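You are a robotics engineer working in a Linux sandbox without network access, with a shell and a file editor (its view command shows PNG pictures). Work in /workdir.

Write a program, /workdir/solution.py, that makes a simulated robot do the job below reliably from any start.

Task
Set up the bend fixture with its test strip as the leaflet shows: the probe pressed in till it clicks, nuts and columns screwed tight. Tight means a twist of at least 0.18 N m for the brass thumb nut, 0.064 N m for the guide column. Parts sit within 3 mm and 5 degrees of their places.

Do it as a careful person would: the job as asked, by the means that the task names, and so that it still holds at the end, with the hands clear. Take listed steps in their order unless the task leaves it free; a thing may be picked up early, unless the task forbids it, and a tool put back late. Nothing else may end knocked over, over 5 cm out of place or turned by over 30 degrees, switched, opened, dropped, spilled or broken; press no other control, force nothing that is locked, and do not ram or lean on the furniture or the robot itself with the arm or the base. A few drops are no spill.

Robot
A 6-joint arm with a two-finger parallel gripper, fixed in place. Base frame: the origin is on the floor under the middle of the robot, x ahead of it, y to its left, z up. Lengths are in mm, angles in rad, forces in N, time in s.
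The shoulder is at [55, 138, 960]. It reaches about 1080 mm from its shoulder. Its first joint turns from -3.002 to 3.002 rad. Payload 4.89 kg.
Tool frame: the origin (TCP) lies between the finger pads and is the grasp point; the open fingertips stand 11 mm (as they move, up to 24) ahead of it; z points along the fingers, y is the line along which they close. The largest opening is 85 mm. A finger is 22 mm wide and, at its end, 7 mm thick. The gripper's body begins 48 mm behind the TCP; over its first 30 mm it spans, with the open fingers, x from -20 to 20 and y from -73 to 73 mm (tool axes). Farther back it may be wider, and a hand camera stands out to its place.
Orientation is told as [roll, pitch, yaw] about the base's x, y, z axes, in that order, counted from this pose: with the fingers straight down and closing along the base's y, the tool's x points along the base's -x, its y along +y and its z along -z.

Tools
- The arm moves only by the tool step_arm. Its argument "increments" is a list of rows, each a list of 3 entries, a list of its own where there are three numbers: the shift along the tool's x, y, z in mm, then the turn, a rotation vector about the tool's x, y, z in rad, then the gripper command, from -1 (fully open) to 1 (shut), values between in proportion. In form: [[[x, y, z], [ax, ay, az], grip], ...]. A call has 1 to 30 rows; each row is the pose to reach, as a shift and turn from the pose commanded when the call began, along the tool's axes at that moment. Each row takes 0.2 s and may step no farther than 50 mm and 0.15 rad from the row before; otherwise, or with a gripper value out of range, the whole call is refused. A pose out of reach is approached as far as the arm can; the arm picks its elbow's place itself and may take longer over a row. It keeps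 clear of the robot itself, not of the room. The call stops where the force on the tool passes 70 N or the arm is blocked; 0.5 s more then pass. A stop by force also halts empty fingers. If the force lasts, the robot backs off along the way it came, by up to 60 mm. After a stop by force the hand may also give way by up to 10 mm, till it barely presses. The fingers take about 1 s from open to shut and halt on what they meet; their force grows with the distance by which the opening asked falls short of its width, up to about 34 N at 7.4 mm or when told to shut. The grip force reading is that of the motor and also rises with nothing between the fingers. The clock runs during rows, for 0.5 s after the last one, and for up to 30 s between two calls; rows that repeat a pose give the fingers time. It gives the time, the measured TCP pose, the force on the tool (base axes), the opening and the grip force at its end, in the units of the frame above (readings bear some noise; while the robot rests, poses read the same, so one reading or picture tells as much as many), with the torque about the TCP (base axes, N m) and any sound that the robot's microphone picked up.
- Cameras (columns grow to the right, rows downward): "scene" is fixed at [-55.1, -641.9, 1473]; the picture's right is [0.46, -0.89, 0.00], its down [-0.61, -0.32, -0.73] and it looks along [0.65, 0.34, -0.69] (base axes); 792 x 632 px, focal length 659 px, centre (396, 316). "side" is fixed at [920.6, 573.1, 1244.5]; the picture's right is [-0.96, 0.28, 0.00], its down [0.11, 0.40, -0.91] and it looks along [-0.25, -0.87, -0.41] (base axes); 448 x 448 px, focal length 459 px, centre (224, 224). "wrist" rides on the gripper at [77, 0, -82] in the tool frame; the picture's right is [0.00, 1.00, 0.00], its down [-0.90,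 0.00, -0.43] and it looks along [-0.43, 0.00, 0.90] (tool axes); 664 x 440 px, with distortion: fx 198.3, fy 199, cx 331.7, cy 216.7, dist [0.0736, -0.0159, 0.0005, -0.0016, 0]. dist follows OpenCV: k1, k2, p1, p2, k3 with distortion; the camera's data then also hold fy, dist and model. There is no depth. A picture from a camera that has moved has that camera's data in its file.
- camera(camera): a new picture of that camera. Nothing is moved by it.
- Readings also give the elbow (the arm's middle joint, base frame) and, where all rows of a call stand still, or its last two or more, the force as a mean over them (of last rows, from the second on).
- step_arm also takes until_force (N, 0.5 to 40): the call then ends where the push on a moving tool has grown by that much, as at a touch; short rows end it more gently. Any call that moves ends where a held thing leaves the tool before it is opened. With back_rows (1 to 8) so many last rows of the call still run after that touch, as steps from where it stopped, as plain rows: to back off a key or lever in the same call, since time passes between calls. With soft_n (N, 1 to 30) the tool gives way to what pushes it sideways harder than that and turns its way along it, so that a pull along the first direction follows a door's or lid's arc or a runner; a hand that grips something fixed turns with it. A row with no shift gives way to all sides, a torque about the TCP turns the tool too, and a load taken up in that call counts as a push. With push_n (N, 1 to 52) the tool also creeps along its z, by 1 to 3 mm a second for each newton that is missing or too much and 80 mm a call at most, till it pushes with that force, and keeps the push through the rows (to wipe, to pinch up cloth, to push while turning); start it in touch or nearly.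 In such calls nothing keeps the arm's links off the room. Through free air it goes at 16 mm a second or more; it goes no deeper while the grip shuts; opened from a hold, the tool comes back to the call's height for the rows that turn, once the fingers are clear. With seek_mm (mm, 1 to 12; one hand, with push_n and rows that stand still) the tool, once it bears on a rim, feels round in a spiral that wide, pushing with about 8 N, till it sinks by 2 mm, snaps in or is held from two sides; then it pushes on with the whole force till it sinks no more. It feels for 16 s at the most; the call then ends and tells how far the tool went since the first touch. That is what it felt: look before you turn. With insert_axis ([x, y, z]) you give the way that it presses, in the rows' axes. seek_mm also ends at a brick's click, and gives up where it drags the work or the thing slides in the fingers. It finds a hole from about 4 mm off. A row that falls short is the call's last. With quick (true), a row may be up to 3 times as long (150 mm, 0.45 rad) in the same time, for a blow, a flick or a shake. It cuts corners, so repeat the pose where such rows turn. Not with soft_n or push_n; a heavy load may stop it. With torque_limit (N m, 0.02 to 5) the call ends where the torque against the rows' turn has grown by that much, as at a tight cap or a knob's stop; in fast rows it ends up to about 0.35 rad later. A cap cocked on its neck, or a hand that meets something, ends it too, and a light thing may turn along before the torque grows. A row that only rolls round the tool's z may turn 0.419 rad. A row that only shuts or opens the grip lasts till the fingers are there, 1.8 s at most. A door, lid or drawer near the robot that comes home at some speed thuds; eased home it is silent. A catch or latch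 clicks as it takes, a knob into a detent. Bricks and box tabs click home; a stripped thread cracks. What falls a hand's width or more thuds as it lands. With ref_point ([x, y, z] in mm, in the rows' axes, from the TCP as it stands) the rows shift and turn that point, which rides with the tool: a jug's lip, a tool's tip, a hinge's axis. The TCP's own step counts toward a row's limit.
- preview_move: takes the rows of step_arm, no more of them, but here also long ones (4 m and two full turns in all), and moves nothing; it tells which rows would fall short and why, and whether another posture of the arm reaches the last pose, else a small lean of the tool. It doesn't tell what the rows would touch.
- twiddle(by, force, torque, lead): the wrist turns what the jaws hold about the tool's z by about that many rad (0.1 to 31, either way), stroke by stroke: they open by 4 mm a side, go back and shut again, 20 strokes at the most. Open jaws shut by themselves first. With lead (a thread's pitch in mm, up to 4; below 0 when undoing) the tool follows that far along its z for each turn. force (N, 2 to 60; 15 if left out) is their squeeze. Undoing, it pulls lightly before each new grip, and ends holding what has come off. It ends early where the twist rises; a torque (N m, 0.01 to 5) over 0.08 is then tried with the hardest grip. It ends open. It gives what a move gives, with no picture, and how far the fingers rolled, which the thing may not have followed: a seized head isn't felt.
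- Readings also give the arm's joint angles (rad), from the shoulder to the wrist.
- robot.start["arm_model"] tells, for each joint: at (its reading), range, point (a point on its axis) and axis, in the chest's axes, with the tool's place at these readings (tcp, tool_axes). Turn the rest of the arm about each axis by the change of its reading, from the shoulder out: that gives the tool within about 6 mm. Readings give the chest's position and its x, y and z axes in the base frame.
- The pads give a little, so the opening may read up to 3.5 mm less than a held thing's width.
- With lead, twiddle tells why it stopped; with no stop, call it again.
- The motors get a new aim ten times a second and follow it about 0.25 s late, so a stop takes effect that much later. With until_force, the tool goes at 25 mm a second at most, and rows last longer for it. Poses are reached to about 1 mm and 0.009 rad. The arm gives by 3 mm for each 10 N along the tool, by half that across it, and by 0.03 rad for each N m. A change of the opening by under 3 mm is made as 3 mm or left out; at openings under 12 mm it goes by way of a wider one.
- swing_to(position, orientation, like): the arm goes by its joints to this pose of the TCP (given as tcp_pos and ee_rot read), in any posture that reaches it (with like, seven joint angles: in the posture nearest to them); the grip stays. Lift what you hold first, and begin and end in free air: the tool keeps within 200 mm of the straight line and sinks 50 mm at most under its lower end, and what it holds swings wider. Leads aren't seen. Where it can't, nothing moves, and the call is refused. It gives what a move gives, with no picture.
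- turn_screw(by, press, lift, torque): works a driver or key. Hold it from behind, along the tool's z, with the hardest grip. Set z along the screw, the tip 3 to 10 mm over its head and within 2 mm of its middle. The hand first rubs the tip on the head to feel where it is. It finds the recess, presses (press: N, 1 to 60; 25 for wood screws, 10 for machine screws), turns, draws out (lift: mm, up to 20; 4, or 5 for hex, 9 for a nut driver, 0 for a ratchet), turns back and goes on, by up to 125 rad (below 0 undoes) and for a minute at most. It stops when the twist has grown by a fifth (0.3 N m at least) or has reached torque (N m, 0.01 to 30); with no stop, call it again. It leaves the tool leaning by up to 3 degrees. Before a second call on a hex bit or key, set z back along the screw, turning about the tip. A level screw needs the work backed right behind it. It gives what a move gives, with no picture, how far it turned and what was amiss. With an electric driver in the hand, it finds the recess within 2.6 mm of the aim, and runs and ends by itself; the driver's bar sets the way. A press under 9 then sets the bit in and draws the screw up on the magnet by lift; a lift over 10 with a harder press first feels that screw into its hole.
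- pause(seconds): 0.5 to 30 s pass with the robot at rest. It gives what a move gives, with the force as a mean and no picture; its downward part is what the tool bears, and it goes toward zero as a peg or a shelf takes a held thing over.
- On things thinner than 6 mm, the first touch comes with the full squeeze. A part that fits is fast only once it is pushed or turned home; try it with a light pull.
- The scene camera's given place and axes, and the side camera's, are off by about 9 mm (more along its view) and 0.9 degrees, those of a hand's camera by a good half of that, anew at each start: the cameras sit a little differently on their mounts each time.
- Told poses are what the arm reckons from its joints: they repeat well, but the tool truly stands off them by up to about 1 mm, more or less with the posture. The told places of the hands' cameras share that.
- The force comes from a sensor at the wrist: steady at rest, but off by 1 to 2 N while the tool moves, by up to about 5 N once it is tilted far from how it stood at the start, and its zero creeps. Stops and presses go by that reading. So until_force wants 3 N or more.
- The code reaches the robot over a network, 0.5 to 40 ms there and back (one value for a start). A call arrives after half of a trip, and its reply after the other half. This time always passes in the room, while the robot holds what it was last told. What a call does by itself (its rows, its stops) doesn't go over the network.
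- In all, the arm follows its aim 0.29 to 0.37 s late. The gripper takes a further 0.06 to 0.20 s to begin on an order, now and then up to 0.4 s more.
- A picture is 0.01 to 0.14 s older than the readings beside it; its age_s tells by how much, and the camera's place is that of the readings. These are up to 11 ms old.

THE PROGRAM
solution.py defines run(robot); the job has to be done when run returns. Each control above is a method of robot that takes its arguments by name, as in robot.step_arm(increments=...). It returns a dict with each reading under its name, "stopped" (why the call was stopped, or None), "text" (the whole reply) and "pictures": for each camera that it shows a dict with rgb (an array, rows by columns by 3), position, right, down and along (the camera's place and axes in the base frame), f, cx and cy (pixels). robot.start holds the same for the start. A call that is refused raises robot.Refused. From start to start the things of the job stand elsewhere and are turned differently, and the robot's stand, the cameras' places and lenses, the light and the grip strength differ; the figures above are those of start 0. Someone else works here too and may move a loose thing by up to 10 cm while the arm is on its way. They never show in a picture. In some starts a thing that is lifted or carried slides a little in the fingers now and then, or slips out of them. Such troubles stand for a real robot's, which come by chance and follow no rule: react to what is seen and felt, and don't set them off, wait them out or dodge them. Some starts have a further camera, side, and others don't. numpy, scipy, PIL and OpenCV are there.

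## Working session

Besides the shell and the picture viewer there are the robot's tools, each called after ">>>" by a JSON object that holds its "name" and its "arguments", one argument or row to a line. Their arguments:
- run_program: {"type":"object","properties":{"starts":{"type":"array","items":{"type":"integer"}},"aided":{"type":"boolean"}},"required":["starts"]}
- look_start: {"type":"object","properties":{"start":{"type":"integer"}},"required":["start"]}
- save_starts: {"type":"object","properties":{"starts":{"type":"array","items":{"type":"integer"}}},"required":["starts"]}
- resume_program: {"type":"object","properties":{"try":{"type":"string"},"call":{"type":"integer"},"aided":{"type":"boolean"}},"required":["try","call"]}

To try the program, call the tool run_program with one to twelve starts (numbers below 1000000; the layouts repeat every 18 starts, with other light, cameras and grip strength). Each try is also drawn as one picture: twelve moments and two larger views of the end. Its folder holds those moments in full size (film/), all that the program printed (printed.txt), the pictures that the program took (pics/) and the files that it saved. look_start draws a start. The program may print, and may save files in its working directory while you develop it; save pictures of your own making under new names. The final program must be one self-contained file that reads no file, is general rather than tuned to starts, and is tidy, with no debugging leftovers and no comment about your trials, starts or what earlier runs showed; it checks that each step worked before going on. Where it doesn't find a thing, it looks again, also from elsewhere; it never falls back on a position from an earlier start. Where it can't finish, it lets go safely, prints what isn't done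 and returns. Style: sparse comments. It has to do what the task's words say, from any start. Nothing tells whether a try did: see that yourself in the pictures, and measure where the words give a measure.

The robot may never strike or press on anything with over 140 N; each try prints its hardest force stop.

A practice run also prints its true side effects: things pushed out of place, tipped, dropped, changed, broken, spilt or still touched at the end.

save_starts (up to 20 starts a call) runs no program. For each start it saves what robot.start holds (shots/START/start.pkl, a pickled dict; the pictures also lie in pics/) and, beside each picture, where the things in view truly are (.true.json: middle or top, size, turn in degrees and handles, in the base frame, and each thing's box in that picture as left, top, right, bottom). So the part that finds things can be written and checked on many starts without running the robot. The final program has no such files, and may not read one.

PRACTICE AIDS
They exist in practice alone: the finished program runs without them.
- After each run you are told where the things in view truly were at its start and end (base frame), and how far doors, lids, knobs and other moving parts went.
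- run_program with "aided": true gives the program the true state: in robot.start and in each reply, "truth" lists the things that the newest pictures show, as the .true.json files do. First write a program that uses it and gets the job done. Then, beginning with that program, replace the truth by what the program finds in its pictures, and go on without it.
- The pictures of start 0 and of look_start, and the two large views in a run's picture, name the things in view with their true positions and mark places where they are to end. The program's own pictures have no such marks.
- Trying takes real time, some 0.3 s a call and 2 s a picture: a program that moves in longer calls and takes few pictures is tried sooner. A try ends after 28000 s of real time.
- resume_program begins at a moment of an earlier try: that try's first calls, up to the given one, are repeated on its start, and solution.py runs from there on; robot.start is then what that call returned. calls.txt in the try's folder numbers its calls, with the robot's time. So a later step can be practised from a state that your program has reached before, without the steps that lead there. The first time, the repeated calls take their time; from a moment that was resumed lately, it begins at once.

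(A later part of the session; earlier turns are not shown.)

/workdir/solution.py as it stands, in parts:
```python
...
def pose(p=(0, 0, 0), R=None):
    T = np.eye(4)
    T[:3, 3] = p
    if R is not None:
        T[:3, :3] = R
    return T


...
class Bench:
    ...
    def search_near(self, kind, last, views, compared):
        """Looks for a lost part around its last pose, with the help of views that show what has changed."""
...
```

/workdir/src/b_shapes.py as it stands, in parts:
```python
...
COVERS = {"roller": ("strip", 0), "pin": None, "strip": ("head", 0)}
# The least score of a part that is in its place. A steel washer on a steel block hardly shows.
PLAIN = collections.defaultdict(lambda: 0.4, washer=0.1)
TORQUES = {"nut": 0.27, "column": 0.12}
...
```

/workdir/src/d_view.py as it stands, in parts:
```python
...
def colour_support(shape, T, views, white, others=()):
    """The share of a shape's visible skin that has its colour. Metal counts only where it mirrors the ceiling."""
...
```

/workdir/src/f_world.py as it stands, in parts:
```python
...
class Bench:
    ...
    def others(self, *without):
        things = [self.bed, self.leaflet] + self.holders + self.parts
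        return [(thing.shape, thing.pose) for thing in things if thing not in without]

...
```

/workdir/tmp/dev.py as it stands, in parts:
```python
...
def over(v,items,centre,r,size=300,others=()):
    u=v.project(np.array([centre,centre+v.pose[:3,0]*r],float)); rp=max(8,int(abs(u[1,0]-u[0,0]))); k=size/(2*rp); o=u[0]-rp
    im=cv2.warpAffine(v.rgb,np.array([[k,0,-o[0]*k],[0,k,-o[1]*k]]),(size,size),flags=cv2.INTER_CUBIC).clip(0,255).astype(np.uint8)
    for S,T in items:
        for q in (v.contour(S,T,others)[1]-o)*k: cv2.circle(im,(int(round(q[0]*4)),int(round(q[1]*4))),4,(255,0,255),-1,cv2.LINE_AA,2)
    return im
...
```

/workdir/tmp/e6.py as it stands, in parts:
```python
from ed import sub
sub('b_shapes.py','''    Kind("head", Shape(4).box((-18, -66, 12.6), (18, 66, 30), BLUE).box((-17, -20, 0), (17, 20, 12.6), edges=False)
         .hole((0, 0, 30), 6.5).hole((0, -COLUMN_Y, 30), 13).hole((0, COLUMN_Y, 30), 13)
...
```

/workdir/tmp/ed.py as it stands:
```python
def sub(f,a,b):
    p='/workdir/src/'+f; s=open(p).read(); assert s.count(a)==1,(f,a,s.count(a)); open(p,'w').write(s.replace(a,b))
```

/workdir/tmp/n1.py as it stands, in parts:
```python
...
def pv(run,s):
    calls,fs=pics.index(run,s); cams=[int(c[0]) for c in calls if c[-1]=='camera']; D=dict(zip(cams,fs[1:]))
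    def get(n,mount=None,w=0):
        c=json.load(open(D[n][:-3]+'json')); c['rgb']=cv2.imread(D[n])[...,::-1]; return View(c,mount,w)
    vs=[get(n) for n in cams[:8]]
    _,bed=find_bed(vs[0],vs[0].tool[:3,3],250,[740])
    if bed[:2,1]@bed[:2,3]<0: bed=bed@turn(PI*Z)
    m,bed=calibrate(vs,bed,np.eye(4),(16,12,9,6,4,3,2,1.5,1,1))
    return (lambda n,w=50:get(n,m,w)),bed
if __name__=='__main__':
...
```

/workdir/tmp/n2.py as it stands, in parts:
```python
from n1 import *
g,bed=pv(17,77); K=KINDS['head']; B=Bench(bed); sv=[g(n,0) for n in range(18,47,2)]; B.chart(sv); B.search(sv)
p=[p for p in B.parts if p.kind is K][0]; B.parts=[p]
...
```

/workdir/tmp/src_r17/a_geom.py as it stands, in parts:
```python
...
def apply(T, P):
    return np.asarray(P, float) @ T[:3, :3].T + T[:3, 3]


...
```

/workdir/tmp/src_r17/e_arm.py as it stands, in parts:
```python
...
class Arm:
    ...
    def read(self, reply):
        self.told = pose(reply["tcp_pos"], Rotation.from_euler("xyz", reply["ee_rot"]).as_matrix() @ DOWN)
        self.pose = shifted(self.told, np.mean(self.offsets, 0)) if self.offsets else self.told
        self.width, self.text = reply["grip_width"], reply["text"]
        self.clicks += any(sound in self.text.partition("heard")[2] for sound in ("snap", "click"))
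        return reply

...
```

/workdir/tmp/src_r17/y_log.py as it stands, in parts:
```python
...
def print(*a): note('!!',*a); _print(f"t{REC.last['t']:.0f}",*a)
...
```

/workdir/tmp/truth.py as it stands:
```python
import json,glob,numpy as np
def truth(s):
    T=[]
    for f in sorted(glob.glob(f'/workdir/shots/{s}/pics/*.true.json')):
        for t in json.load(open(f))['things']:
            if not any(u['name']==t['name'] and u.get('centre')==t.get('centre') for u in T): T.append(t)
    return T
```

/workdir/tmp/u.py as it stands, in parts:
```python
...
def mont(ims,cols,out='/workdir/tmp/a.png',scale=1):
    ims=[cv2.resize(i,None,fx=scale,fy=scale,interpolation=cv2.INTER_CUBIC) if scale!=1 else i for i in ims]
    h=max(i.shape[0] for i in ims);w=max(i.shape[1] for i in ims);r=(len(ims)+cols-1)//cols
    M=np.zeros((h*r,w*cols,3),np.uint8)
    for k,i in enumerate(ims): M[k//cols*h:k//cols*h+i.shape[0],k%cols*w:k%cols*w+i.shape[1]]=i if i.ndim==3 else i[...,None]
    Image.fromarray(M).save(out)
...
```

```bash
cd /workdir; cat src/h_job.py
```

```text
# ---------------------------------------------------------------- the job

class Fitter:
    def __init__(self, robot):
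        self.robot, self.arm = robot, Arm(robot)
        self.bench = self.planner = None
        self.held = self.hold = self.shown = self.lifted = None
        self.fitted, self.overview, self.latest = {}, [], []
        self.mishaps = collections.Counter()

    # Moving and looking

    def outline(self):
        """Points of the hand and its load, in the tool's frame."""
        widths = {round(self.arm.width)} | (set() if self.held else {round(self.arm.opening)})
        load = [apply(self.hold, self.held.shape.points)] if self.held else []
        return np.vstack([hand_shape(width).points for width in widths] + load)

    def go(self, T):
        self.arm.aim = self.arm.pose
        way = self.planner.route(self.arm.aim, T, self.outline())
        if not self.arm.rows([*way, way[-1]]):
            raise Trouble("the arm was stopped on its way")

    def look_at(self, point, distance, facing=None):
        T = self.planner.lookout(point, distance, self.arm.pose, self.outline(), facing)
        if T is None:
            return []
        self.go(T)
        return [self.arm.look()]

    def look_round(self, point, distance, radius, count):
        R = rot((heading(self.arm.pose[:3, 3] - point) + 0.5) * Z)
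        return [view for way in ring(count) for view in self.look_at(point + radius * R @ way, distance)]

    def sightings(self):
        """Guesses at the bed's pose: from the fixed cameras first, then from the wrist, high up."""
        start = self.arm.pose
        middle, heights = np.array([600, -100]), range(680, 830, 35)
        for camera in sorted(set(self.robot.start["pictures"]) - {"wrist"}):
            yield find_bed(View(self.robot.start["pictures"][camera]), middle, 650, heights)
        for angle in (-0.6, -1.1, 0, 0.6):
            T = turned(start, angle * Z, self.arm.kinematics.base)
            self.arm.line(raised(self.arm.aim, T[2, 3] - self.arm.aim[2, 3]))
            self.arm.rows(self.arm.kinematics.path(self.arm.aim, T))
            yield find_bed(self.arm.look(), T[:3, 3], 450, heights)

    def adopt(self, bed):
        if bed[:2, 1] @ bed[:2, 3] < 0:
            bed = bed @ turn(PI * Z)
        self.bench = Bench(bed)
        self.planner = Planner(self.arm.kinematics, self.bench)
        return bed

    def find_bench(self):
        """Finds the bed, and on it the wrist camera's true mount."""
        arm = self.arm
        for support, bed in self.sightings():
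            if support < SURE:
                continue
            bed = self.adopt(bed)
            arm.opening = 0
            self.go(bed @ pose((0, -20, 230), rot(PI / 2 * Z) @ DOWN))
            views = [arm.look()]
            support, bed = find_bed(views[0], bed[:3, 3], 250, bed[2, 3] + np.array([-25, 0, 25]))
            if support < SURE:
                continue
            bed = self.adopt(bed)
            for yaw, tilt in ((0, 0.45), (-1.57, 0), (-2.3, 0), (0, 0), (0, -0.45), (1.57, 0), (2.3, 0)):
                R = rot((PI / 2 + yaw) * Z) @ DOWN @ rot(tilt * X)
                self.go(bed @ pose(BED_TOP * Z - R @ (10, 0, 90), R))
                views.append(arm.look())
            mount, bed = calibrate(views, bed, np.eye(4), (16, 12, 9, 6, 4, 3, 2, 1.5, 1, 1))
            note("mount", mount[:3, 3], np.degrees(rotvec(mount)), bed[:3, 3], edge_support(BED_FACE, bed, views))  #D
            if edge_support(BED_FACE, bed, views) > 0.4:
                arm.mount = mount
                self.adopt(bed)
                return
        raise Trouble("the bed was not found")

    def survey(self):
        """Looks over the whole table and finds the parts that are not yet fitted."""
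        bench, views = self.bench, []
        self.arm.opening = 0
        tag("survey")  #D
        jitter = RANDOM.uniform(-25, 25, 2) * (bench.white is not None)
        for x, y in [(x, -105) for x in range(480, -481, -160)] + [(x, 105) for x in range(-560, 561, 160)]:
            views += self.look_at(apply(bench.frame, (*jitter + (x, y), 0)), 265, heading(-bench.frame[:3, 0]))
        self.overview = self.overview or views
        bench.chart(views)
        bench.search(views)
        note("survey", len(views), "missing", [k.name for k in bench.missing()])  #D

    def inspect(self, part):
        """Close views of a loose part. If it is gone, there are none, and it is sought nearby."""
        bench = self.bench
        tag("inspect " + part.kind.name)  #D
        views = self.look_round(part.middle, 165, 45, 2)
        was = part.pose  #D
        score, lead = bench.review(part, views)
        note("inspect", part.kind.name, round(score, 2), round(lead, 2), miss(part, was))  #D
        if score > SURE and lead < 0.12:
            views += self.look_round(part.middle, 135, 20, 3)
            score, lead = bench.review(part, views)
            note("inspect more", part.kind.name, round(score, 2), round(lead, 2), miss(part, was))  #D
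        if score > (0.55 if part.upset else SURE):
            return views
        bench.parts.remove(part)
        self.seek(part.kind, part.pose, views)
        return []

    def seek(self, kind, T, views=()):
        tag("seek " + kind.name, part=T, seats={k.name: S for k, S in self.bench.seats.items()})  #D
        middle = apply(T, kind.shape.centre)
        views = [*views, *self.look_round(middle, 210, 90, 4)]
        compared = [self.look_again(old) for old in closest(self.overview + self.latest, middle, 3)]
        self.bench.search_near(kind, T, views + compared, compared)

    def look_again(self, old):
        self.arm.opening = min(85.0, old.width)
        self.go(old.tool)
        REC.extra["old"] = old.told  #D
        view = self.arm.look()
        view.compare(old, self.bench.frame, self.bench.white)
        return view

    def source(self, name, goal):
        """A loose part of this kind, with fresh close views of it."""
        bench, kind = self.bench, KINDS[name]
        searches = [self.survey, *(functools.partial(self.seek, kind, bench.frame @ pose((x, 0, 0)))
                                   for x in (0, -240, 240, -480, 480)), self.survey]
        for _ in range(6):
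            while searches and kind in bench.missing():
                searches.pop(0)()
            loose = [part for part in bench.parts if part.kind is kind and not part.placed]
            if loose:
                part = min(loose, key=lambda part: (not part.upset, np.linalg.norm(part.middle - goal[:3, 3])))
                if views := self.inspect(part):
                    return part, views
        raise Trouble(f"no {name} was found")

    # Handling

    def pick(self, part, take, views):
        """Grips a part and lifts it free."""
        arm, bench = self.arm, self.bench
        grasp, part.upset = inv(part.pose) @ take.tool, True
        top = apply(part.pose, part.shape.corners)[:, 2].max()
        height = np.clip(top + 12 - apply(take.tool, hand_shape(take.opening).fingers)[:, 2].min(), 30, 70)
        back = height * unit(Z - take.tool[2, 1] * take.tool[:3, 1])
        arm.opening = take.opening
        tag("pick " + part.kind.name, part=part.pose)  #D
        self.go(shifted(take.tool, back))
        view, was = arm.look(), part.pose
        before = edge_support(part.shape, was, views, bench.others(part))
        part.pose = fit(part.shape, was, views + [view], (3, 2, 1.5, 1), SEATED, bench.others(part))
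        now = edge_support(part.shape, part.pose, [view], bench.others(part), least=0.1)
        note("hover", round(before, 2), round(now, 2), miss(part, was))  #D
        if now < 0.45 * before:
            raise Trouble(f"the {part.kind.name} is no longer where it was")
        tool = part.pose @ grasp
        arm.creep(shifted(tool, back - 6 * Z))
        if not arm.line(tool, 4, until_force=8) and apart(arm.pose, tool)[0] > 2:
            self.planner.failures.append(tool)
            raise Trouble(f"the fingers met something by the {part.kind.name}")
        tips = apply(tool, hand_shape(round(take.width)).fingers)
        if top - tips[:, 2].min() + bench.relief([part]).room(tips).min() < 6.5:
            # Only the very tips get at it: they have to stay down, and a hard squeeze would shoot it out.
            arm.touch(tool)
            width = arm.grip(take.width - 4, push_n=6)
        else:
            width = arm.grip(take.width - 8.5)
        tag("grip " + part.kind.name, part=part.pose)  #D
        view = arm.look()
        note("width", width, "off", (inv(tool) @ arm.pose)[:3, 3])  #D
        if abs(width - take.width) > 3:
            self.planner.failures.append(tool)
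            bench.letdowns.append((part.kind.name, part.middle))
            arm.grip(max(take.opening, min(85.0, width + 6)))
            raise Trouble(f"the fingers did not close on the {part.kind.name} as they should")
        hold = inv(arm.pose) @ tool @ inv(take.tool) @ take.part
        self.held, self.hold = part, shifted(hold, -(inv(arm.pose) @ tool)[1, 3] * Y)
        self.shown, self.lifted = inv(view.tool) @ self.in_hand(view, view.tool @ self.hold), arm.pose[2, :3]
        bench.parts.remove(part)
        part.in_holder, arm.loaded = False, True
        if not self.lift():
            raise Trouble(f"the {part.kind.name} did not come along")

    def depth(self, T):
        """How far the held part has to rise from this pose to be free."""
        return max(0.0, -self.bench.relief().room(apply(T, self.held.shape.points), 6).min())

    def lift(self):
        return self.arm.line(raised(self.arm.aim, min(70, self.depth(self.arm.pose @ self.hold) + 12)), 6)

    def in_hand(self, view, T):
        """Fits the held part as it can shift and swing between the pads."""
        slack = (2, 0.3, 2, 0.003, 0.1, 0.003)
        return fit(self.held.shape, T, [view], (6, 4, 3, 2, 1.5, 1), slack, axes=view.tool[:3, :3])

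    def check_hold(self, view, bumped):
        """Follows a part that has slid down in the fingers or, less likely unless it was bumped, has swung."""
        shape, T = self.held.shape, view.tool @ self.shown
        tries = [(0, T)]
        for up, slide in itertools.product((Z, view.tool[:3, :3] @ self.lifted), (0, 4, 8, 12, 16)):
            slid = fit(shape, shifted(T, -slide * up), [view], slack=SLIDING, axes=rot(swing(Z, up)))
            tries.append((0.06 + 0.006 * apart(T, slid)[0], slid))
        doubt, slid = max(tries, key=lambda entry: edge_support(shape, entry[1], [view]) - entry[0])
        for angle in (0, -0.15, 0.15, -0.3, 0.3):
            swung = self.in_hand(view, turned(slid, angle * view.tool[:3, 1], apply(view.tool, 12 * Z)))
            tries.append((doubt + (0.06 if bumped else 0.22) + 0.2 * abs(angle), swung))
        _, seen = max(tries, key=lambda entry: edge_support(shape, entry[1], [view]) - entry[0])
        shown = inv(view.tool) @ seen
        note("hold", round(edge_support(shape, seen, [view]), 2), round(edge_support(shape, seen, [view]) - edge_support(shape, T, [view]), 2), apply(shown - self.shown, shape.centre), np.degrees(rotvec(shown @ inv(self.shown))[1]).round(1))  #D
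        self.hold, self.shown = shown @ inv(self.shown) @ self.hold, shown

    def bring(self, target, on_bed, bumped=False):
        """Carries the held part to just above a pose; gives the tool's pose when it is there."""
        arm, depth = self.arm, self.depth(target)
        self.go(raised(target, depth + 18) @ inv(self.hold))
        tag("bring " + self.held.kind.name, hold=self.hold, target=target)  #D
        view = arm.look()
        self.check_hold(view, bumped)
        if on_bed:
            drift = self.bench.register(view, [(self.held.shape, view.tool @ self.hold)])
            note("drift", (drift @ target - target)[:3, 3])  #D
            target = drift @ target
        tool = target @ inv(self.hold)
        arm.creep(raised(tool, depth + 5))
        return tool

    def seat(self, tool, seek):
        """Lowers the held part till the tool is at this pose. True if it got there."""
        arm = self.arm
        left = arm.touch(tool)
        note("touch", round(left, 1))  #D
        if left > 2.5:
            left = arm.touch(tool)
            note("touch", round(left, 1))  #D
        for force in (8, 8, 20):
            if left > 2.5:
                left = arm.push(tool, force, seek)
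                note("seek", round(left, 1))  #D
        return left <= 2.5

    def press(self, tool, seek):
        """Presses the held probe in. True once it has clicked."""
        arm, clicks = self.arm, self.arm.clicks
        arm.touch(tool)
        left = arm.push(tool, 10 * seek - 2, 3)
        note("press", round(left, 1))  #D
        if arm.clicks == clicks:
            left = arm.touch(tool, min(40, 11 * seek))
            note("plain press", round(left, 1))  #D
        return arm.clicks > clicks

    def insert(self, leave):
        """Puts the held part in and lets go. Gives the pose at which it is left, as the arm reckons it."""
        name = self.held.kind.name
        for seek in (3, 4, 5):
            tool = self.bring(leave.part, True, bumped=seek > 3)
            if self.press(tool, seek) if name == "probe" else self.seat(tool, seek):
                self.release(leave.opening)
                return tool @ self.hold
            self.lift()
        raise Trouble(f"the {name} did not go in")

    def set_down(self, T, opening):
        left = self.arm.touch(self.bring(T, False))
        note("set down", round(left, 1))  #D
        self.held.upset = abs(left) > 3
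        self.release(opening)
        self.rise()

    def release(self, opening):
        part = self.held
        part.pose, self.held = self.arm.pose @ self.hold, None
        self.bench.parts.append(part)
        self.arm.grip(opening)

    def rise(self):
        self.arm.line(raised(self.arm.aim, 32), 8)

    def screw(self, kind, start):
        """Screws a part that stands at the start of its thread down tight."""
        arm = self.arm
        _, width, lo, _, _ = kind.grips[0]

        def grip_pose(height):
            R = rot(heading(-arm.pose[:3, 0]) * Z) @ DOWN
            return pose(apply(start, lo) + (height + reach(width) + 0.5) * Z, R)

        shift, angle = apart(arm.pose, grip_pose(0))
        if shift > 20 or angle > 0.05:
            self.rise()
            arm.opening = width + 14
            self.go(grip_pose(35))
            arm.creep(grip_pose(28))
            if not arm.line(grip_pose(3), 2, until_force=8):
                raise Trouble(f"the {kind.name} does not stand straight")
        for i in range(5):
            arm.creep(grip_pose(-min(2.5 * i, LET_GO[kind.name])))
            if arm.twiddle(TORQUES[kind.name]):
                return
        raise Trouble(f"the {kind.name} did not get tight")

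    def verify(self, part, step):
        """Looks whether a part is in its place, and where the parts that carry others now are."""
        bench, kind, goal = self.bench, part.kind, self.goal(step)
        tag("verify " + kind.name, target=goal)  #D
        part.pose = goal
        views = self.look_round(part.middle, 150, 45, 2)
        for view in views:
            bench.register(view)
        others = bench.others(part)
        seen = fit(part.shape, goal, views, slack=FITTED, others=others)
        slack = 3
        if kind.name == "strip":
            # It has play enough to lie nearly 3 mm off, so it is worth laying again.
            seen = fit(part.shape, slid_lengthwise(part.shape, seen, views, others), views, slack=FITTED, others=others)
            slack = 1.9 if self.mishaps[step.key] < 4 else 3
        score, (shift, angle) = bench.score(kind, seen, views, others), kind.miss(seen, goal)
        note("verify", kind.name, round(score, 2), apply(inv(bench.frame) @ (seen - goal), part.shape.centre), np.degrees(angle).round(1))  #D
        for each in [part] + [other for (name, _), other in self.fitted.items() if name in ("block", "head")]:
            if np.linalg.norm(each.middle - part.middle) < 60:
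                each.pose = fit(each.shape, each.pose, views, (3, 2, 1.5, 1), FLAT, bench.others(each))
        return score > PLAIN[kind.name] and shift < slack and angle < 0.075

    def make_room(self, part, goal):
        """Moves away a loose part that keeps the fingers from this one, or else draws this one out."""
        near = [other for other in self.bench.parts if other is not part and not other.placed
                and np.linalg.norm(other.middle - part.middle) < other.shape.radius + part.shape.radius + 40]
        for other in sorted(near, key=lambda other: other.in_holder):
            if np.isfinite(self.planner.move(part, goal, [other]).cost) and (views := self.inspect(other)):
                move = self.planner.move(other, None)
                if np.isfinite(move.cost):
                    self.pick(other, move.take, views)
                    return self.set_down(move.leave.part, move.leave.opening)
        self.bench.letdowns.append((part.kind.name, part.middle))
        tool, way = self.planner.drag(part)
        note("drag", part.kind.name, tilt(tool), way)  #D
        self.arm.opening, part.upset = 0, True
        self.go(raised(tool, 35))
        self.arm.creep(raised(tool, 20))
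        if abs(self.arm.touch(tool)) > 5:
            raise Trouble(f"the {part.kind.name} was not felt where it was seen")
        self.arm.line(shifted(self.arm.aim, way), 2, push_n=6)
        part.pose = shifted(part.pose, 0.6 * way)
        self.rise()

    def fetch(self, name, goal):
        """Takes a part to a pose, by way of the table if it needs another grasp.

        Gives the part and where it was left, or None for that if it was seen to be there already.
        """
        self.bench.seats = {} if name in ("probe", "strip") else {KINDS[name]: goal}
        for _ in range(6):
            part, views = self.source(name, goal)
            offset, angle = part.middle - apply(goal, part.shape.centre), part.kind.miss(part.pose, goal)[1]
            if self.bench.seats and np.hypot(*offset[:2]) < 2 and offset[2] < 2 and angle < 0.07:
                return part, None
            move = self.planner.move(part, goal)
            if np.isinf(move.cost):
                self.make_room(part, goal)
                continue
            note("move", round(move.cost, 1), move.final, tilt(move.take.tool), tilt(move.leave.tool), move.take.opening)  #D
            self.pick(part, move.take, views)
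            if move.final:
                return part, self.insert(move.leave)
            self.set_down(move.leave.part, move.leave.opening)
        raise Trouble(f"the {name} could not be turned the right way")

    def goal(self, step):
        return (self.fitted[step.parent, step.side].pose if step.parent else self.bench.frame) @ step.place

    def fit_part(self, step):
        start = raised(self.goal(step), LET_GO[step.name])
        part, left_at = self.fetch(step.name, start)
        if step.name in TORQUES:
            self.screw(part.kind, start if left_at is None else left_at)
        self.rise()
        if not self.verify(part, step) and left_at is not None:
            raise Trouble(f"the {step.name} is not in its place")
        part.placed, self.fitted[step.key] = True, part

    def audit(self):
        """Checks the parts that sit loosely on the fixture and can still be got at."""
        for step in STEPS:
            part, cover = self.fitted.get(step.key), COVERS.get(step.name)
            if part and step.name in COVERS and cover not in self.fitted and not self.verify(part, step):
                print(f"The {step.name} has been moved from its place.")
                part.placed = False
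                del self.fitted[step.key]

    def recover(self):
        """Gets the hand empty and clear after a mishap."""
        arm, part = self.arm, self.held
        arm.aim = arm.pose
        if arm.loaded:
            self.lift()
            T = arm.pose @ self.hold
            T = shifted(T, self.planner.free_spot(part.shape) - apply(T, part.shape.centre))
            T = raised(T, self.bench.frame[2, 3] - apply(T, part.shape.corners)[:, 2].min())
            return self.set_down(T, arm.width + 14)
        if part:
            self.held = None
            part.pose = self.bench.relief().settle(part.shape, arm.pose @ self.hold)
            self.bench.parts.append(part)
        self.rise()

    def left(self):
        return [step for step in STEPS if step.key not in self.fitted]

    def work(self):
        self.find_bench()
        self.survey()
        shaken = False
        while self.left():
            step = self.left()[0]
            note("== STEP", step.name, step.side)  #D
            try:
                if shaken:
                    self.recover()
                self.fit_part(step)
                if shaken:
                    self.audit()
                tag("overview")  #D
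                self.latest, shaken = self.look_round(apply(self.bench.frame, 30 * Z), 200, 60, 2), False
            except Trouble as trouble:
                self.mishaps[step.key] += 1
                if self.mishaps[step.key] > 7:
                    raise
                print(f"Trying again: {trouble}.")
                shaken = True
        self.go(self.bench.frame @ pose((0, -80, 300), rot(PI / 2 * Z) @ DOWN))


def run(robot):
    fitter = Fitter(robot)
    try:
        fitter.work()
        print("The bend fixture is set up.")
    except (Trouble, robot.Refused) as trouble:
        print(f"Stopped: {trouble}. Not fitted: {', '.join(step.name for step in fitter.left())}.")
        with contextlib.suppress(Trouble, robot.Refused):
            fitter.recover()
```

```bash
cd /workdir/tmp; cat pics.py; cat dev.py | head -70; grep -n camera ../runs/017_start77/calls.txt | head -30; grep -n "camera" ../runs/017_start79/calls.txt | awk -F: '$1>490' | head -60; cat ../runs/017_start79/printed.txt
```

```text
import sys,glob,json,cv2,numpy as np
from u import mont
def index(run,s):
    d=f'/workdir/runs/{run:03d}_start{s}'; calls=[l.split() for l in open(d+'/calls.txt') if l[0].isdigit()]
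    return calls,sorted(glob.glob(d+'/pics/*_wrist.png'),key=lambda f:int(f.split('/')[-1].split('_')[0]))
if __name__=='__main__':
    ims=[]
    for a in sys.argv[2:]:
        s,r=a.split(':'); lo,hi=map(int,r.split('-')); calls,fs=index(int(sys.argv[1]),int(s)); cams=[c for c in calls if c[-1]=='camera']; print(len(cams),len(fs))
        for c,f in zip(cams,fs[1:]):
            if lo<=int(c[0])<=hi:
                im=cv2.resize(cv2.imread(f)[60:340,170:500,::-1],None,fx=.7,fy=.7,interpolation=cv2.INTER_AREA).copy(); cv2.putText(im,f"{s}:{c[0]} t{c[1]}",(3,12),0,.4,(255,0,255)); ims.append(im)
    mont(ims,7)
import sys,os,glob,time; sys.path.insert(0,'/workdir/tmp')
from u import *
from truth import truth
for f in sorted(glob.glob('/workdir/src/[a-w]_*.py')): exec(compile(open(f).read(),f,'exec'))
np.set_printoptions(suppress=True,linewidth=200,precision=2)
KIND={'bend fixture bed':'bed','support block':'block','thick washer':'washer','support roller':'roller','stop pin':'pin','bronze bush':'bush','brass test strip':'strip','loading head':'head','load pad':'pad','deflection probe':'probe','brass thumb nut':'nut','guide column':'column'}
SHAPES={k:v.shape for k,v in KINDS.items()};SHAPES['bed']=BED
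def cal(s):
    m=np.load(f'/workdir/tmp/cal{s}.npy'); return pose(m[:3],rot(m[3:6])),pose(m[10:13]-[0,0,20],rot(m[15]*Z))
def mkview(c,mount):
    v=View(c,mount,c['read']['grip_width']) if c.get('cam','wrist')=='wrist' else View(c); v.tag=c['tag']; return v
def sviews(s,tags=('sur',)):
    return [mkview(c,cal(s)[0]) for c in logs(4 if s<3 else 5 if s<15 else 6,s) if c['tag'] in tags]
def tpose(t):
    k=KIND[t['name']];S=SHAPES[k];R=rot(np.radians(t['yaw'])*Z)
    if k=='roller': R=R@rot(PI/2*X)
    elif t['tilt']>170: R=R@rot(PI*X)
    return pose(t['centre'],R)@pose(-S.centre)
def over(v,items,centre,r,size=300,others=()):
    u=v.project(np.array([centre,centre+v.pose[:3,0]*r],float)); rp=max(8,int(abs(u[1,0]-u[0,0]))); k=size/(2*rp); o=u[0]-rp
    im=cv2.warpAffine(v.rgb,np.array([[k,0,-o[0]*k],[0,k,-o[1]*k]]),(size,size),flags=cv2.INTER_CUBIC).clip(0,255).astype(np.uint8)
    for S,T in items:
        for q in (v.contour(S,T,others)[1]-o)*k: cv2.circle(im,(int(round(q[0]*4)),int(round(q[1]*4))),4,(255,0,255),-1,cv2.LINE_AA,2)
    return im
def whole(v,items,k=1.5):
    im=v.rgb.copy(); im[~v.free]=im[~v.free]*.8+[40,0,0]; im=cv2.resize(im.clip(0,255).astype(np.uint8),None,fx=k,fy=k,interpolation=cv2.INTER_CUBIC)
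    for S,T in items:
        for q in (v.contour(S,T)[1]+.5)*k-.5: cv2.circle(im,(int(round(q[0]*4)),int(round(q[1]*4))),2,(255,0,255),-1,cv2.LINE_AA,2)
    return im
def L(run,s):
    l=logs(run,s)
    for c in l:
        if 'png' in c: c['rgb']=cv2.imdecode(c['png'],1)
    return l
def vw(c): return mkview(c,c['mount'])
def bench_at(c):
    b=c['bench'];B=Bench(b['frame']);B.leaflet.pose=b['leaflet'];B.white=b['white'];B.outline=b['outline']
    for side,T in zip((-1,1),b['boards']): B.boards.append(Thing(BOARD,T)); B.holders.append(Thing(holders_shape(side),T))
    B.ground=Relief(B.frame,[B.bed,B.leaflet]+B.boards+B.holders)
    for n,T,h,p in b['parts']: B.parts.append(Thing(KINDS[n].shape,T,KINDS[n],h)); B.parts[-1].placed=p
    return B
2:2 6.8 s camera
4:4 10.2 s camera
6:6 13.8 s camera
8:8 16.0 s camera
10:10 20.6 s camera
12:12 22.4 s camera
14:14 26.0 s camera
16:16 28.2 s camera
19:19 36.7 s camera
21:21 38.9 s camera
23:23 41.1 s camera
25:25 43.4 s camera
27:27 45.6 s camera
29:29 47.8 s camera
31:31 49.8 s camera
33:33 52.1 s camera
35:35 54.1 s camera
37:37 56.7 s camera
39:39 59.0 s camera
41:41 61.2 s camera
43:43 63.4 s camera
45:45 65.6 s camera
47:47 67.9 s camera
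49:49 104.1 s camera
51:51 105.9 s camera
53:53 112.6 s camera
58:58 118.2 s camera
63:63 124.5 s camera
65:65 126.3 s camera
67:67 128.6 s camera
492:492 1121.5 s camera
494:494 1124.7 s camera
496:496 1126.4 s camera
498:498 1129.6 s camera
503:503 1135.1 s camera
506:506 1141.1 s camera
519:519 1264.4 s camera
521:521 1267.7 s camera
524:524 1271.0 s camera
526:526 1273.9 s camera
528:528 1275.9 s camera
530:530 1277.8 s camera
532:532 1280.0 s camera
534:534 1281.9 s camera
536:536 1283.2 s camera
538:538 1285.5 s camera
540:540 1289.5 s camera
542:542 1295.2 s camera
544:544 1297.6 s camera
555:555 1323.6 s camera
557:557 1325.5 s camera
559:559 1327.4 s camera
561:561 1329.1 s camera
563:563 1333.2 s camera
565:565 1334.9 s camera
567:567 1336.6 s camera
569:569 1339.9 s camera
571:571 1341.6 s camera
573:573 1343.8 s camera
575:575 1348.3 s camera
577:577 1350.0 s camera
579:579 1354.8 s camera
584:584 1360.6 s camera
587:587 1366.8 s camera
594:594 1380.6 s camera
596:596 1383.5 s camera
598:598 1384.8 s camera
600:600 1387.1 s camera
602:602 1391.5 s camera
604:604 1393.2 s camera
606:606 1395.3 s camera
611:611 1401.2 s camera
614:614 1406.8 s camera
621:621 1420.3 s camera
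623:623 1422.0 s camera
625:625 1423.9 s camera
627:627 1426.8 s camera
629:629 1429.7 s camera
631:631 1431.4 s camera
633:633 1434.2 s camera
638:638 1440.1 s camera
641:641 1445.7 s camera
648:648 1458.7 s camera
650:650 1460.4 s camera
652:652 1462.7 s camera
654:654 1465.0 s camera
656:656 1468.7 s camera
658:658 1470.4 s camera
660:660 1472.8 s camera
665:665 1478.5 s camera
Trying again: the column is not in its place.
The bend fixture is set up.
```

```bash
cd /workdir/tmp; python3 - <<'E'
s=open('n1.py').read()
s=s.replace("return (lambda n,w=50:get(n,m,w)),bed","f=lambda n,w=50:get(n,m,w); f.sv=cams[8:23]; return f,bed")
open('n1.py','w').write(s)
s=open('n2.py').read().replace("range(18,47,2)","g.sv")
s+="""
    mont([over(v,[(K.shape,S)],apply(G,K.shape.centre),80,400,B.others()) for v in vs],2,f'/workdir/tmp/c{ns[0]}.png') if 0 else None
    ims=globals().get('ims',[])+[over(v,[(K.shape,S)],apply(G,K.shape.centre),80,400,B.others()) for v in vs]
    print(colour_support(K.shape,S,vs,B.white,B.others()))
mont(ims,4)
"""
open('n2.py','w').write(s)
E
time python3 n2.py; sed -n 500,560p ../runs/017_start79/calls.txt | tr '\n' ';'; ls ../runs/017_start79
```

```text
(np.float64(0.537615477317712), np.float64(0.17708089567220958)) [-0.01  0.02  1.  ] [np.float64(0.0), np.float64(-0.49)]
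(np.float64(0.49282847380351974), np.float64(0.22533941815116149)) [-0.01  0.02  1.  ] [np.float64(0.0), np.float64(-0.64)]
(np.float64(0.6040269355725028), np.float64(0.1538639619097123)) [-0.03 -1.   -0.04] [np.float64(0.13), np.float64(-0.32)]
(np.float64(0.48230186793987645), np.float64(0.056565654583349556)) [-0.03 -1.   -0.04] [np.float64(0.03), np.float64(-0.17)]
(np.float64(0.36802074127039536), np.float64(0.03499498715881744)) [-0. -0.  1.] [np.float64(0.0), np.float64(0.21)]
verify flipped head 0.40312655315408213 (np.float64(1.5896751917531564), np.float64(0.008527778815813831))
column 0.36406684564444847 0.4550835570555606 (np.float64(0.45340023799426404), np.float64(0.004278446008653161))
0.5
column 0.5411418676330327 0.5411418676330327 (np.float64(1.1284857348633202), np.float64(0.012204805994556086))
0.9583333333333334
500 1131.3 s step_arm;501 1133.6 s step_arm;502 1135.1 s step_arm;503 1135.1 s camera;504 1136.6 s step_arm;505 1141.1 s step_arm;506 1141.1 s camera;507 1142.2 s step_arm;508 1143.1 s step_arm;509 1145.2 s step_arm;510 1146.4 s step_arm;511 1147.3 s step_arm;512 1148.1 s step_arm;513 1212.0 s twiddle;514 1212.9 s step_arm;515 1213.7 s step_arm;516 1260.4 s twiddle;517 1262.0 s step_arm;518 1264.4 s step_arm;519 1264.4 s camera;520 1267.7 s step_arm;521 1267.7 s camera;522 1269.5 s step_arm;523 1271.0 s step_arm;524 1271.0 s camera;525 1273.9 s step_arm;526 1273.9 s camera;527 1275.9 s step_arm;528 1275.9 s camera;529 1277.8 s step_arm;530 1277.8 s camera;531 1280.0 s step_arm;532 1280.0 s camera;533 1281.9 s step_arm;534 1281.9 s camera;535 1283.2 s step_arm;536 1283.2 s camera;537 1285.5 s step_arm;538 1285.5 s camera;539 1289.5 s step_arm;540 1289.5 s camera;541 1295.2 s step_arm;542 1295.2 s camera;543 1297.6 s step_arm;544 1297.6 s camera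;545 1299.7 s step_arm;546 1301.4 s step_arm;547 1302.2 s step_arm;548 1303.1 s step_arm;549 1306.3 s step_arm;550 1307.2 s step_arm;551 1308.0 s step_arm;552 1320.5 s twiddle;553 1322.1 s step_arm;554 1323.6 s step_arm;555 1323.6 s camera;556 1325.5 s step_arm;557 1325.5 s camera;558 1327.4 s step_arm;559 1327.4 s camera;560 1329.1 s step_arm;calls.txt
film
film.png
pics
printed.txt
solution.py
real	0m32.778s
user	0m50.658s
sys	0m0.872s
```

View /workdir/tmp/a.png

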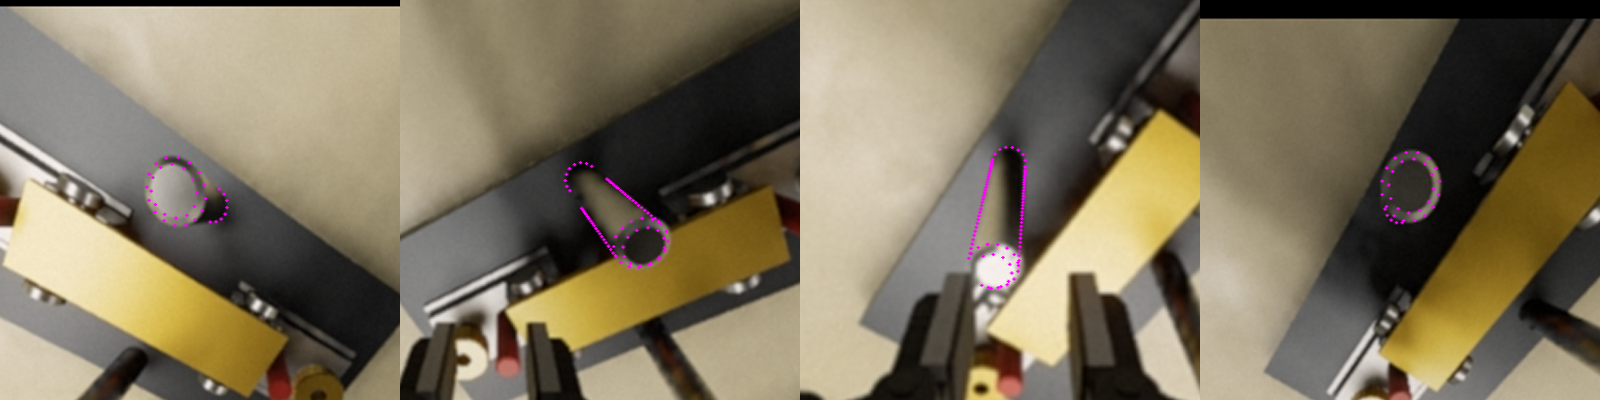

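```bash
cd /workdir/tmp; cat ed.py; cat ../src/y_log.py; cat nt.sh; cat > e7.py <<'E'
from ed import sub
sub('b_shapes.py','''# The least score of a part that is in its place. A steel washer on a steel block hardly shows.
PLAIN = collections.defaultdict(lambda: 0.4, washer=0.1)''','''# The least score of a part that is in its place. Steel hardly shows on steel.
PLAIN = collections.defaultdict(lambda: 0.4, washer=0.1, column=0.27)''')
sub('h_job.py','''        bench.parts.remove(part)
        self.seek(part.kind, part.pose, views)
        return []

    def seek(self, kind, T, views=()):
''','''        self.seek(part.kind, part.pose, views, part)
        return []

    def seek(self, kind, T, views=(), lost=None):
        """Looks for a part around a pose. The arm keeps clear of where a lost part was last seen."""
''')
sub('h_job.py','''        self.bench.search_near(kind, T, views + compared, compared)
''','''        self.bench.parts = [part for part in self.bench.parts if part is not lost]
        self.bench.search_near(kind, T, views + compared, compared)
''')
E
python3 e7.py; cd ..; cp solution.py tmp/solution_r17.py; ./mk.sh
```

```text
def sub(f,a,b):
    p='/workdir/src/'+f; s=open(p).read(); assert s.count(a)==1,(f,a,s.count(a)); open(p,'w').write(s.replace(a,b))


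import pickle, time, traceback
np.set_printoptions(suppress=True, linewidth=200, precision=2)
KIND={'bend fixture bed':'bed','support block':'block','thick washer':'washer','support roller':'roller','stop pin':'pin','bronze bush':'bush','brass test strip':'strip','loading head':'head','load pad':'pad','deflection probe':'probe','brass thumb nut':'nut','guide column':'column'}
class Rec:
    def __init__(s,r): s.r=r; s.start=r.start; s.Refused=r.Refused; s.log=[]; s.last=r.start; s.tag='cal'; s.extra={}; s.n=0; s.lines=[]; s.F=None
    def __getattr__(s,name):
        def f(**kw):
            out=getattr(s.r,name)(**kw); s.n+=1
            if name=='camera':
                c=dict(out['pictures'][kw['camera']]); c.update(s.extra); c.update(tag=s.tag,n=s.n,cam=kw['camera'],read={k:v for k,v in s.last.items() if k not in('pictures','truth')},truth=out.get('truth'))
                c['png']=cv2.imencode('.png',c.pop('rgb'))[1]
                B=s.F.bench; c['mount']=s.F.arm.mount
                if B: c['bench']=dict(frame=B.frame,leaflet=B.leaflet.pose,boards=[b.pose for b in B.boards],white=B.white,outline=B.outline,parts=[(p.kind.name,p.pose,p.in_holder,p.placed) for p in B.parts])
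                s.log.append(c)
            elif name!='preview_move':
                s.last=out
                o={k:v for k,v in kw.items() if k not in('increments','insert_axis')}
                extra=[l for l in out['text'].split('\n') if l.split(':')[0] not in('t','tcp_pos','ee_rot','force','mean force','wrist_torque','grip_width','gripper_force','joint angles','elbow','chest position','chest axes','stops so far') and not l.startswith(('joints allow','hardest press'))]
                if extra or name=='twiddle' or 'push_n' in o or np.linalg.norm(out['force'])>9: s.lines.append(f"      #{s.n} t{out['t']} {name} {o} p{out['tcp_pos']} F{out.get('mean force',out['force'])} M{out['wrist_torque']} w{out['grip_width']} "+' | '.join(extra).replace('; the commanded pose is now the measured one',''))
            return out
        return f
def note(*a): REC.lines.append(f"{REC.n} t{REC.last['t']:.0f} "+' '.join(str(x) for x in a))
def tag(t,**kw): REC.tag=t; REC.extra=kw
def miss(part,T): d,a=part.kind.miss(part.pose,T); return f'{d:.1f}mm {np.degrees(a):.1f}deg'
def tilt(T): return round(float(np.degrees(np.arccos(min(1,-T[2,2])))))
_print=print
def print(*a): note('!!',*a); _print(f"t{REC.last['t']:.0f}",*a)
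_run=run; _init=Fitter.__init__
def _i(s,r): _init(s,r); r.F=s
Fitter.__init__=_i
def run(robot):
    global REC
    REC=Rec(robot)
    try: _run(REC)
    except Exception: print(traceback.format_exc()[-700:])
    finally:
        pickle.dump(REC.log,open('log.pkl','wb')); open('notes.txt','w').write('\n'.join(REC.lines)+'\n')
#!/bin/bash
# nt.sh RUN START from-time to-time [width]
awk -v a=$3 -v b=$4 '{t=$2; sub("t","",t); t+=0} t>=a && t<=b' /workdir/runs/$(printf %03d $1)_start$2/notes.txt | grep -v "w[0-9.]* hardest press" | sed -E 's/^ +//; s/step_arm //; s/; the commanded pose now.*//; s/the force on the tool changed by as much as was asked/force/; s/the tool went since the first touch/went/; s/it sank and bears again, or is held from two sides/sank-or-held/; s/stopped in row/row/; s/ M\[[^]]*\]//; s/  +/ /g; s/'"'"'//g; s/, /,/g' | cut -c1-${5:-150}
```

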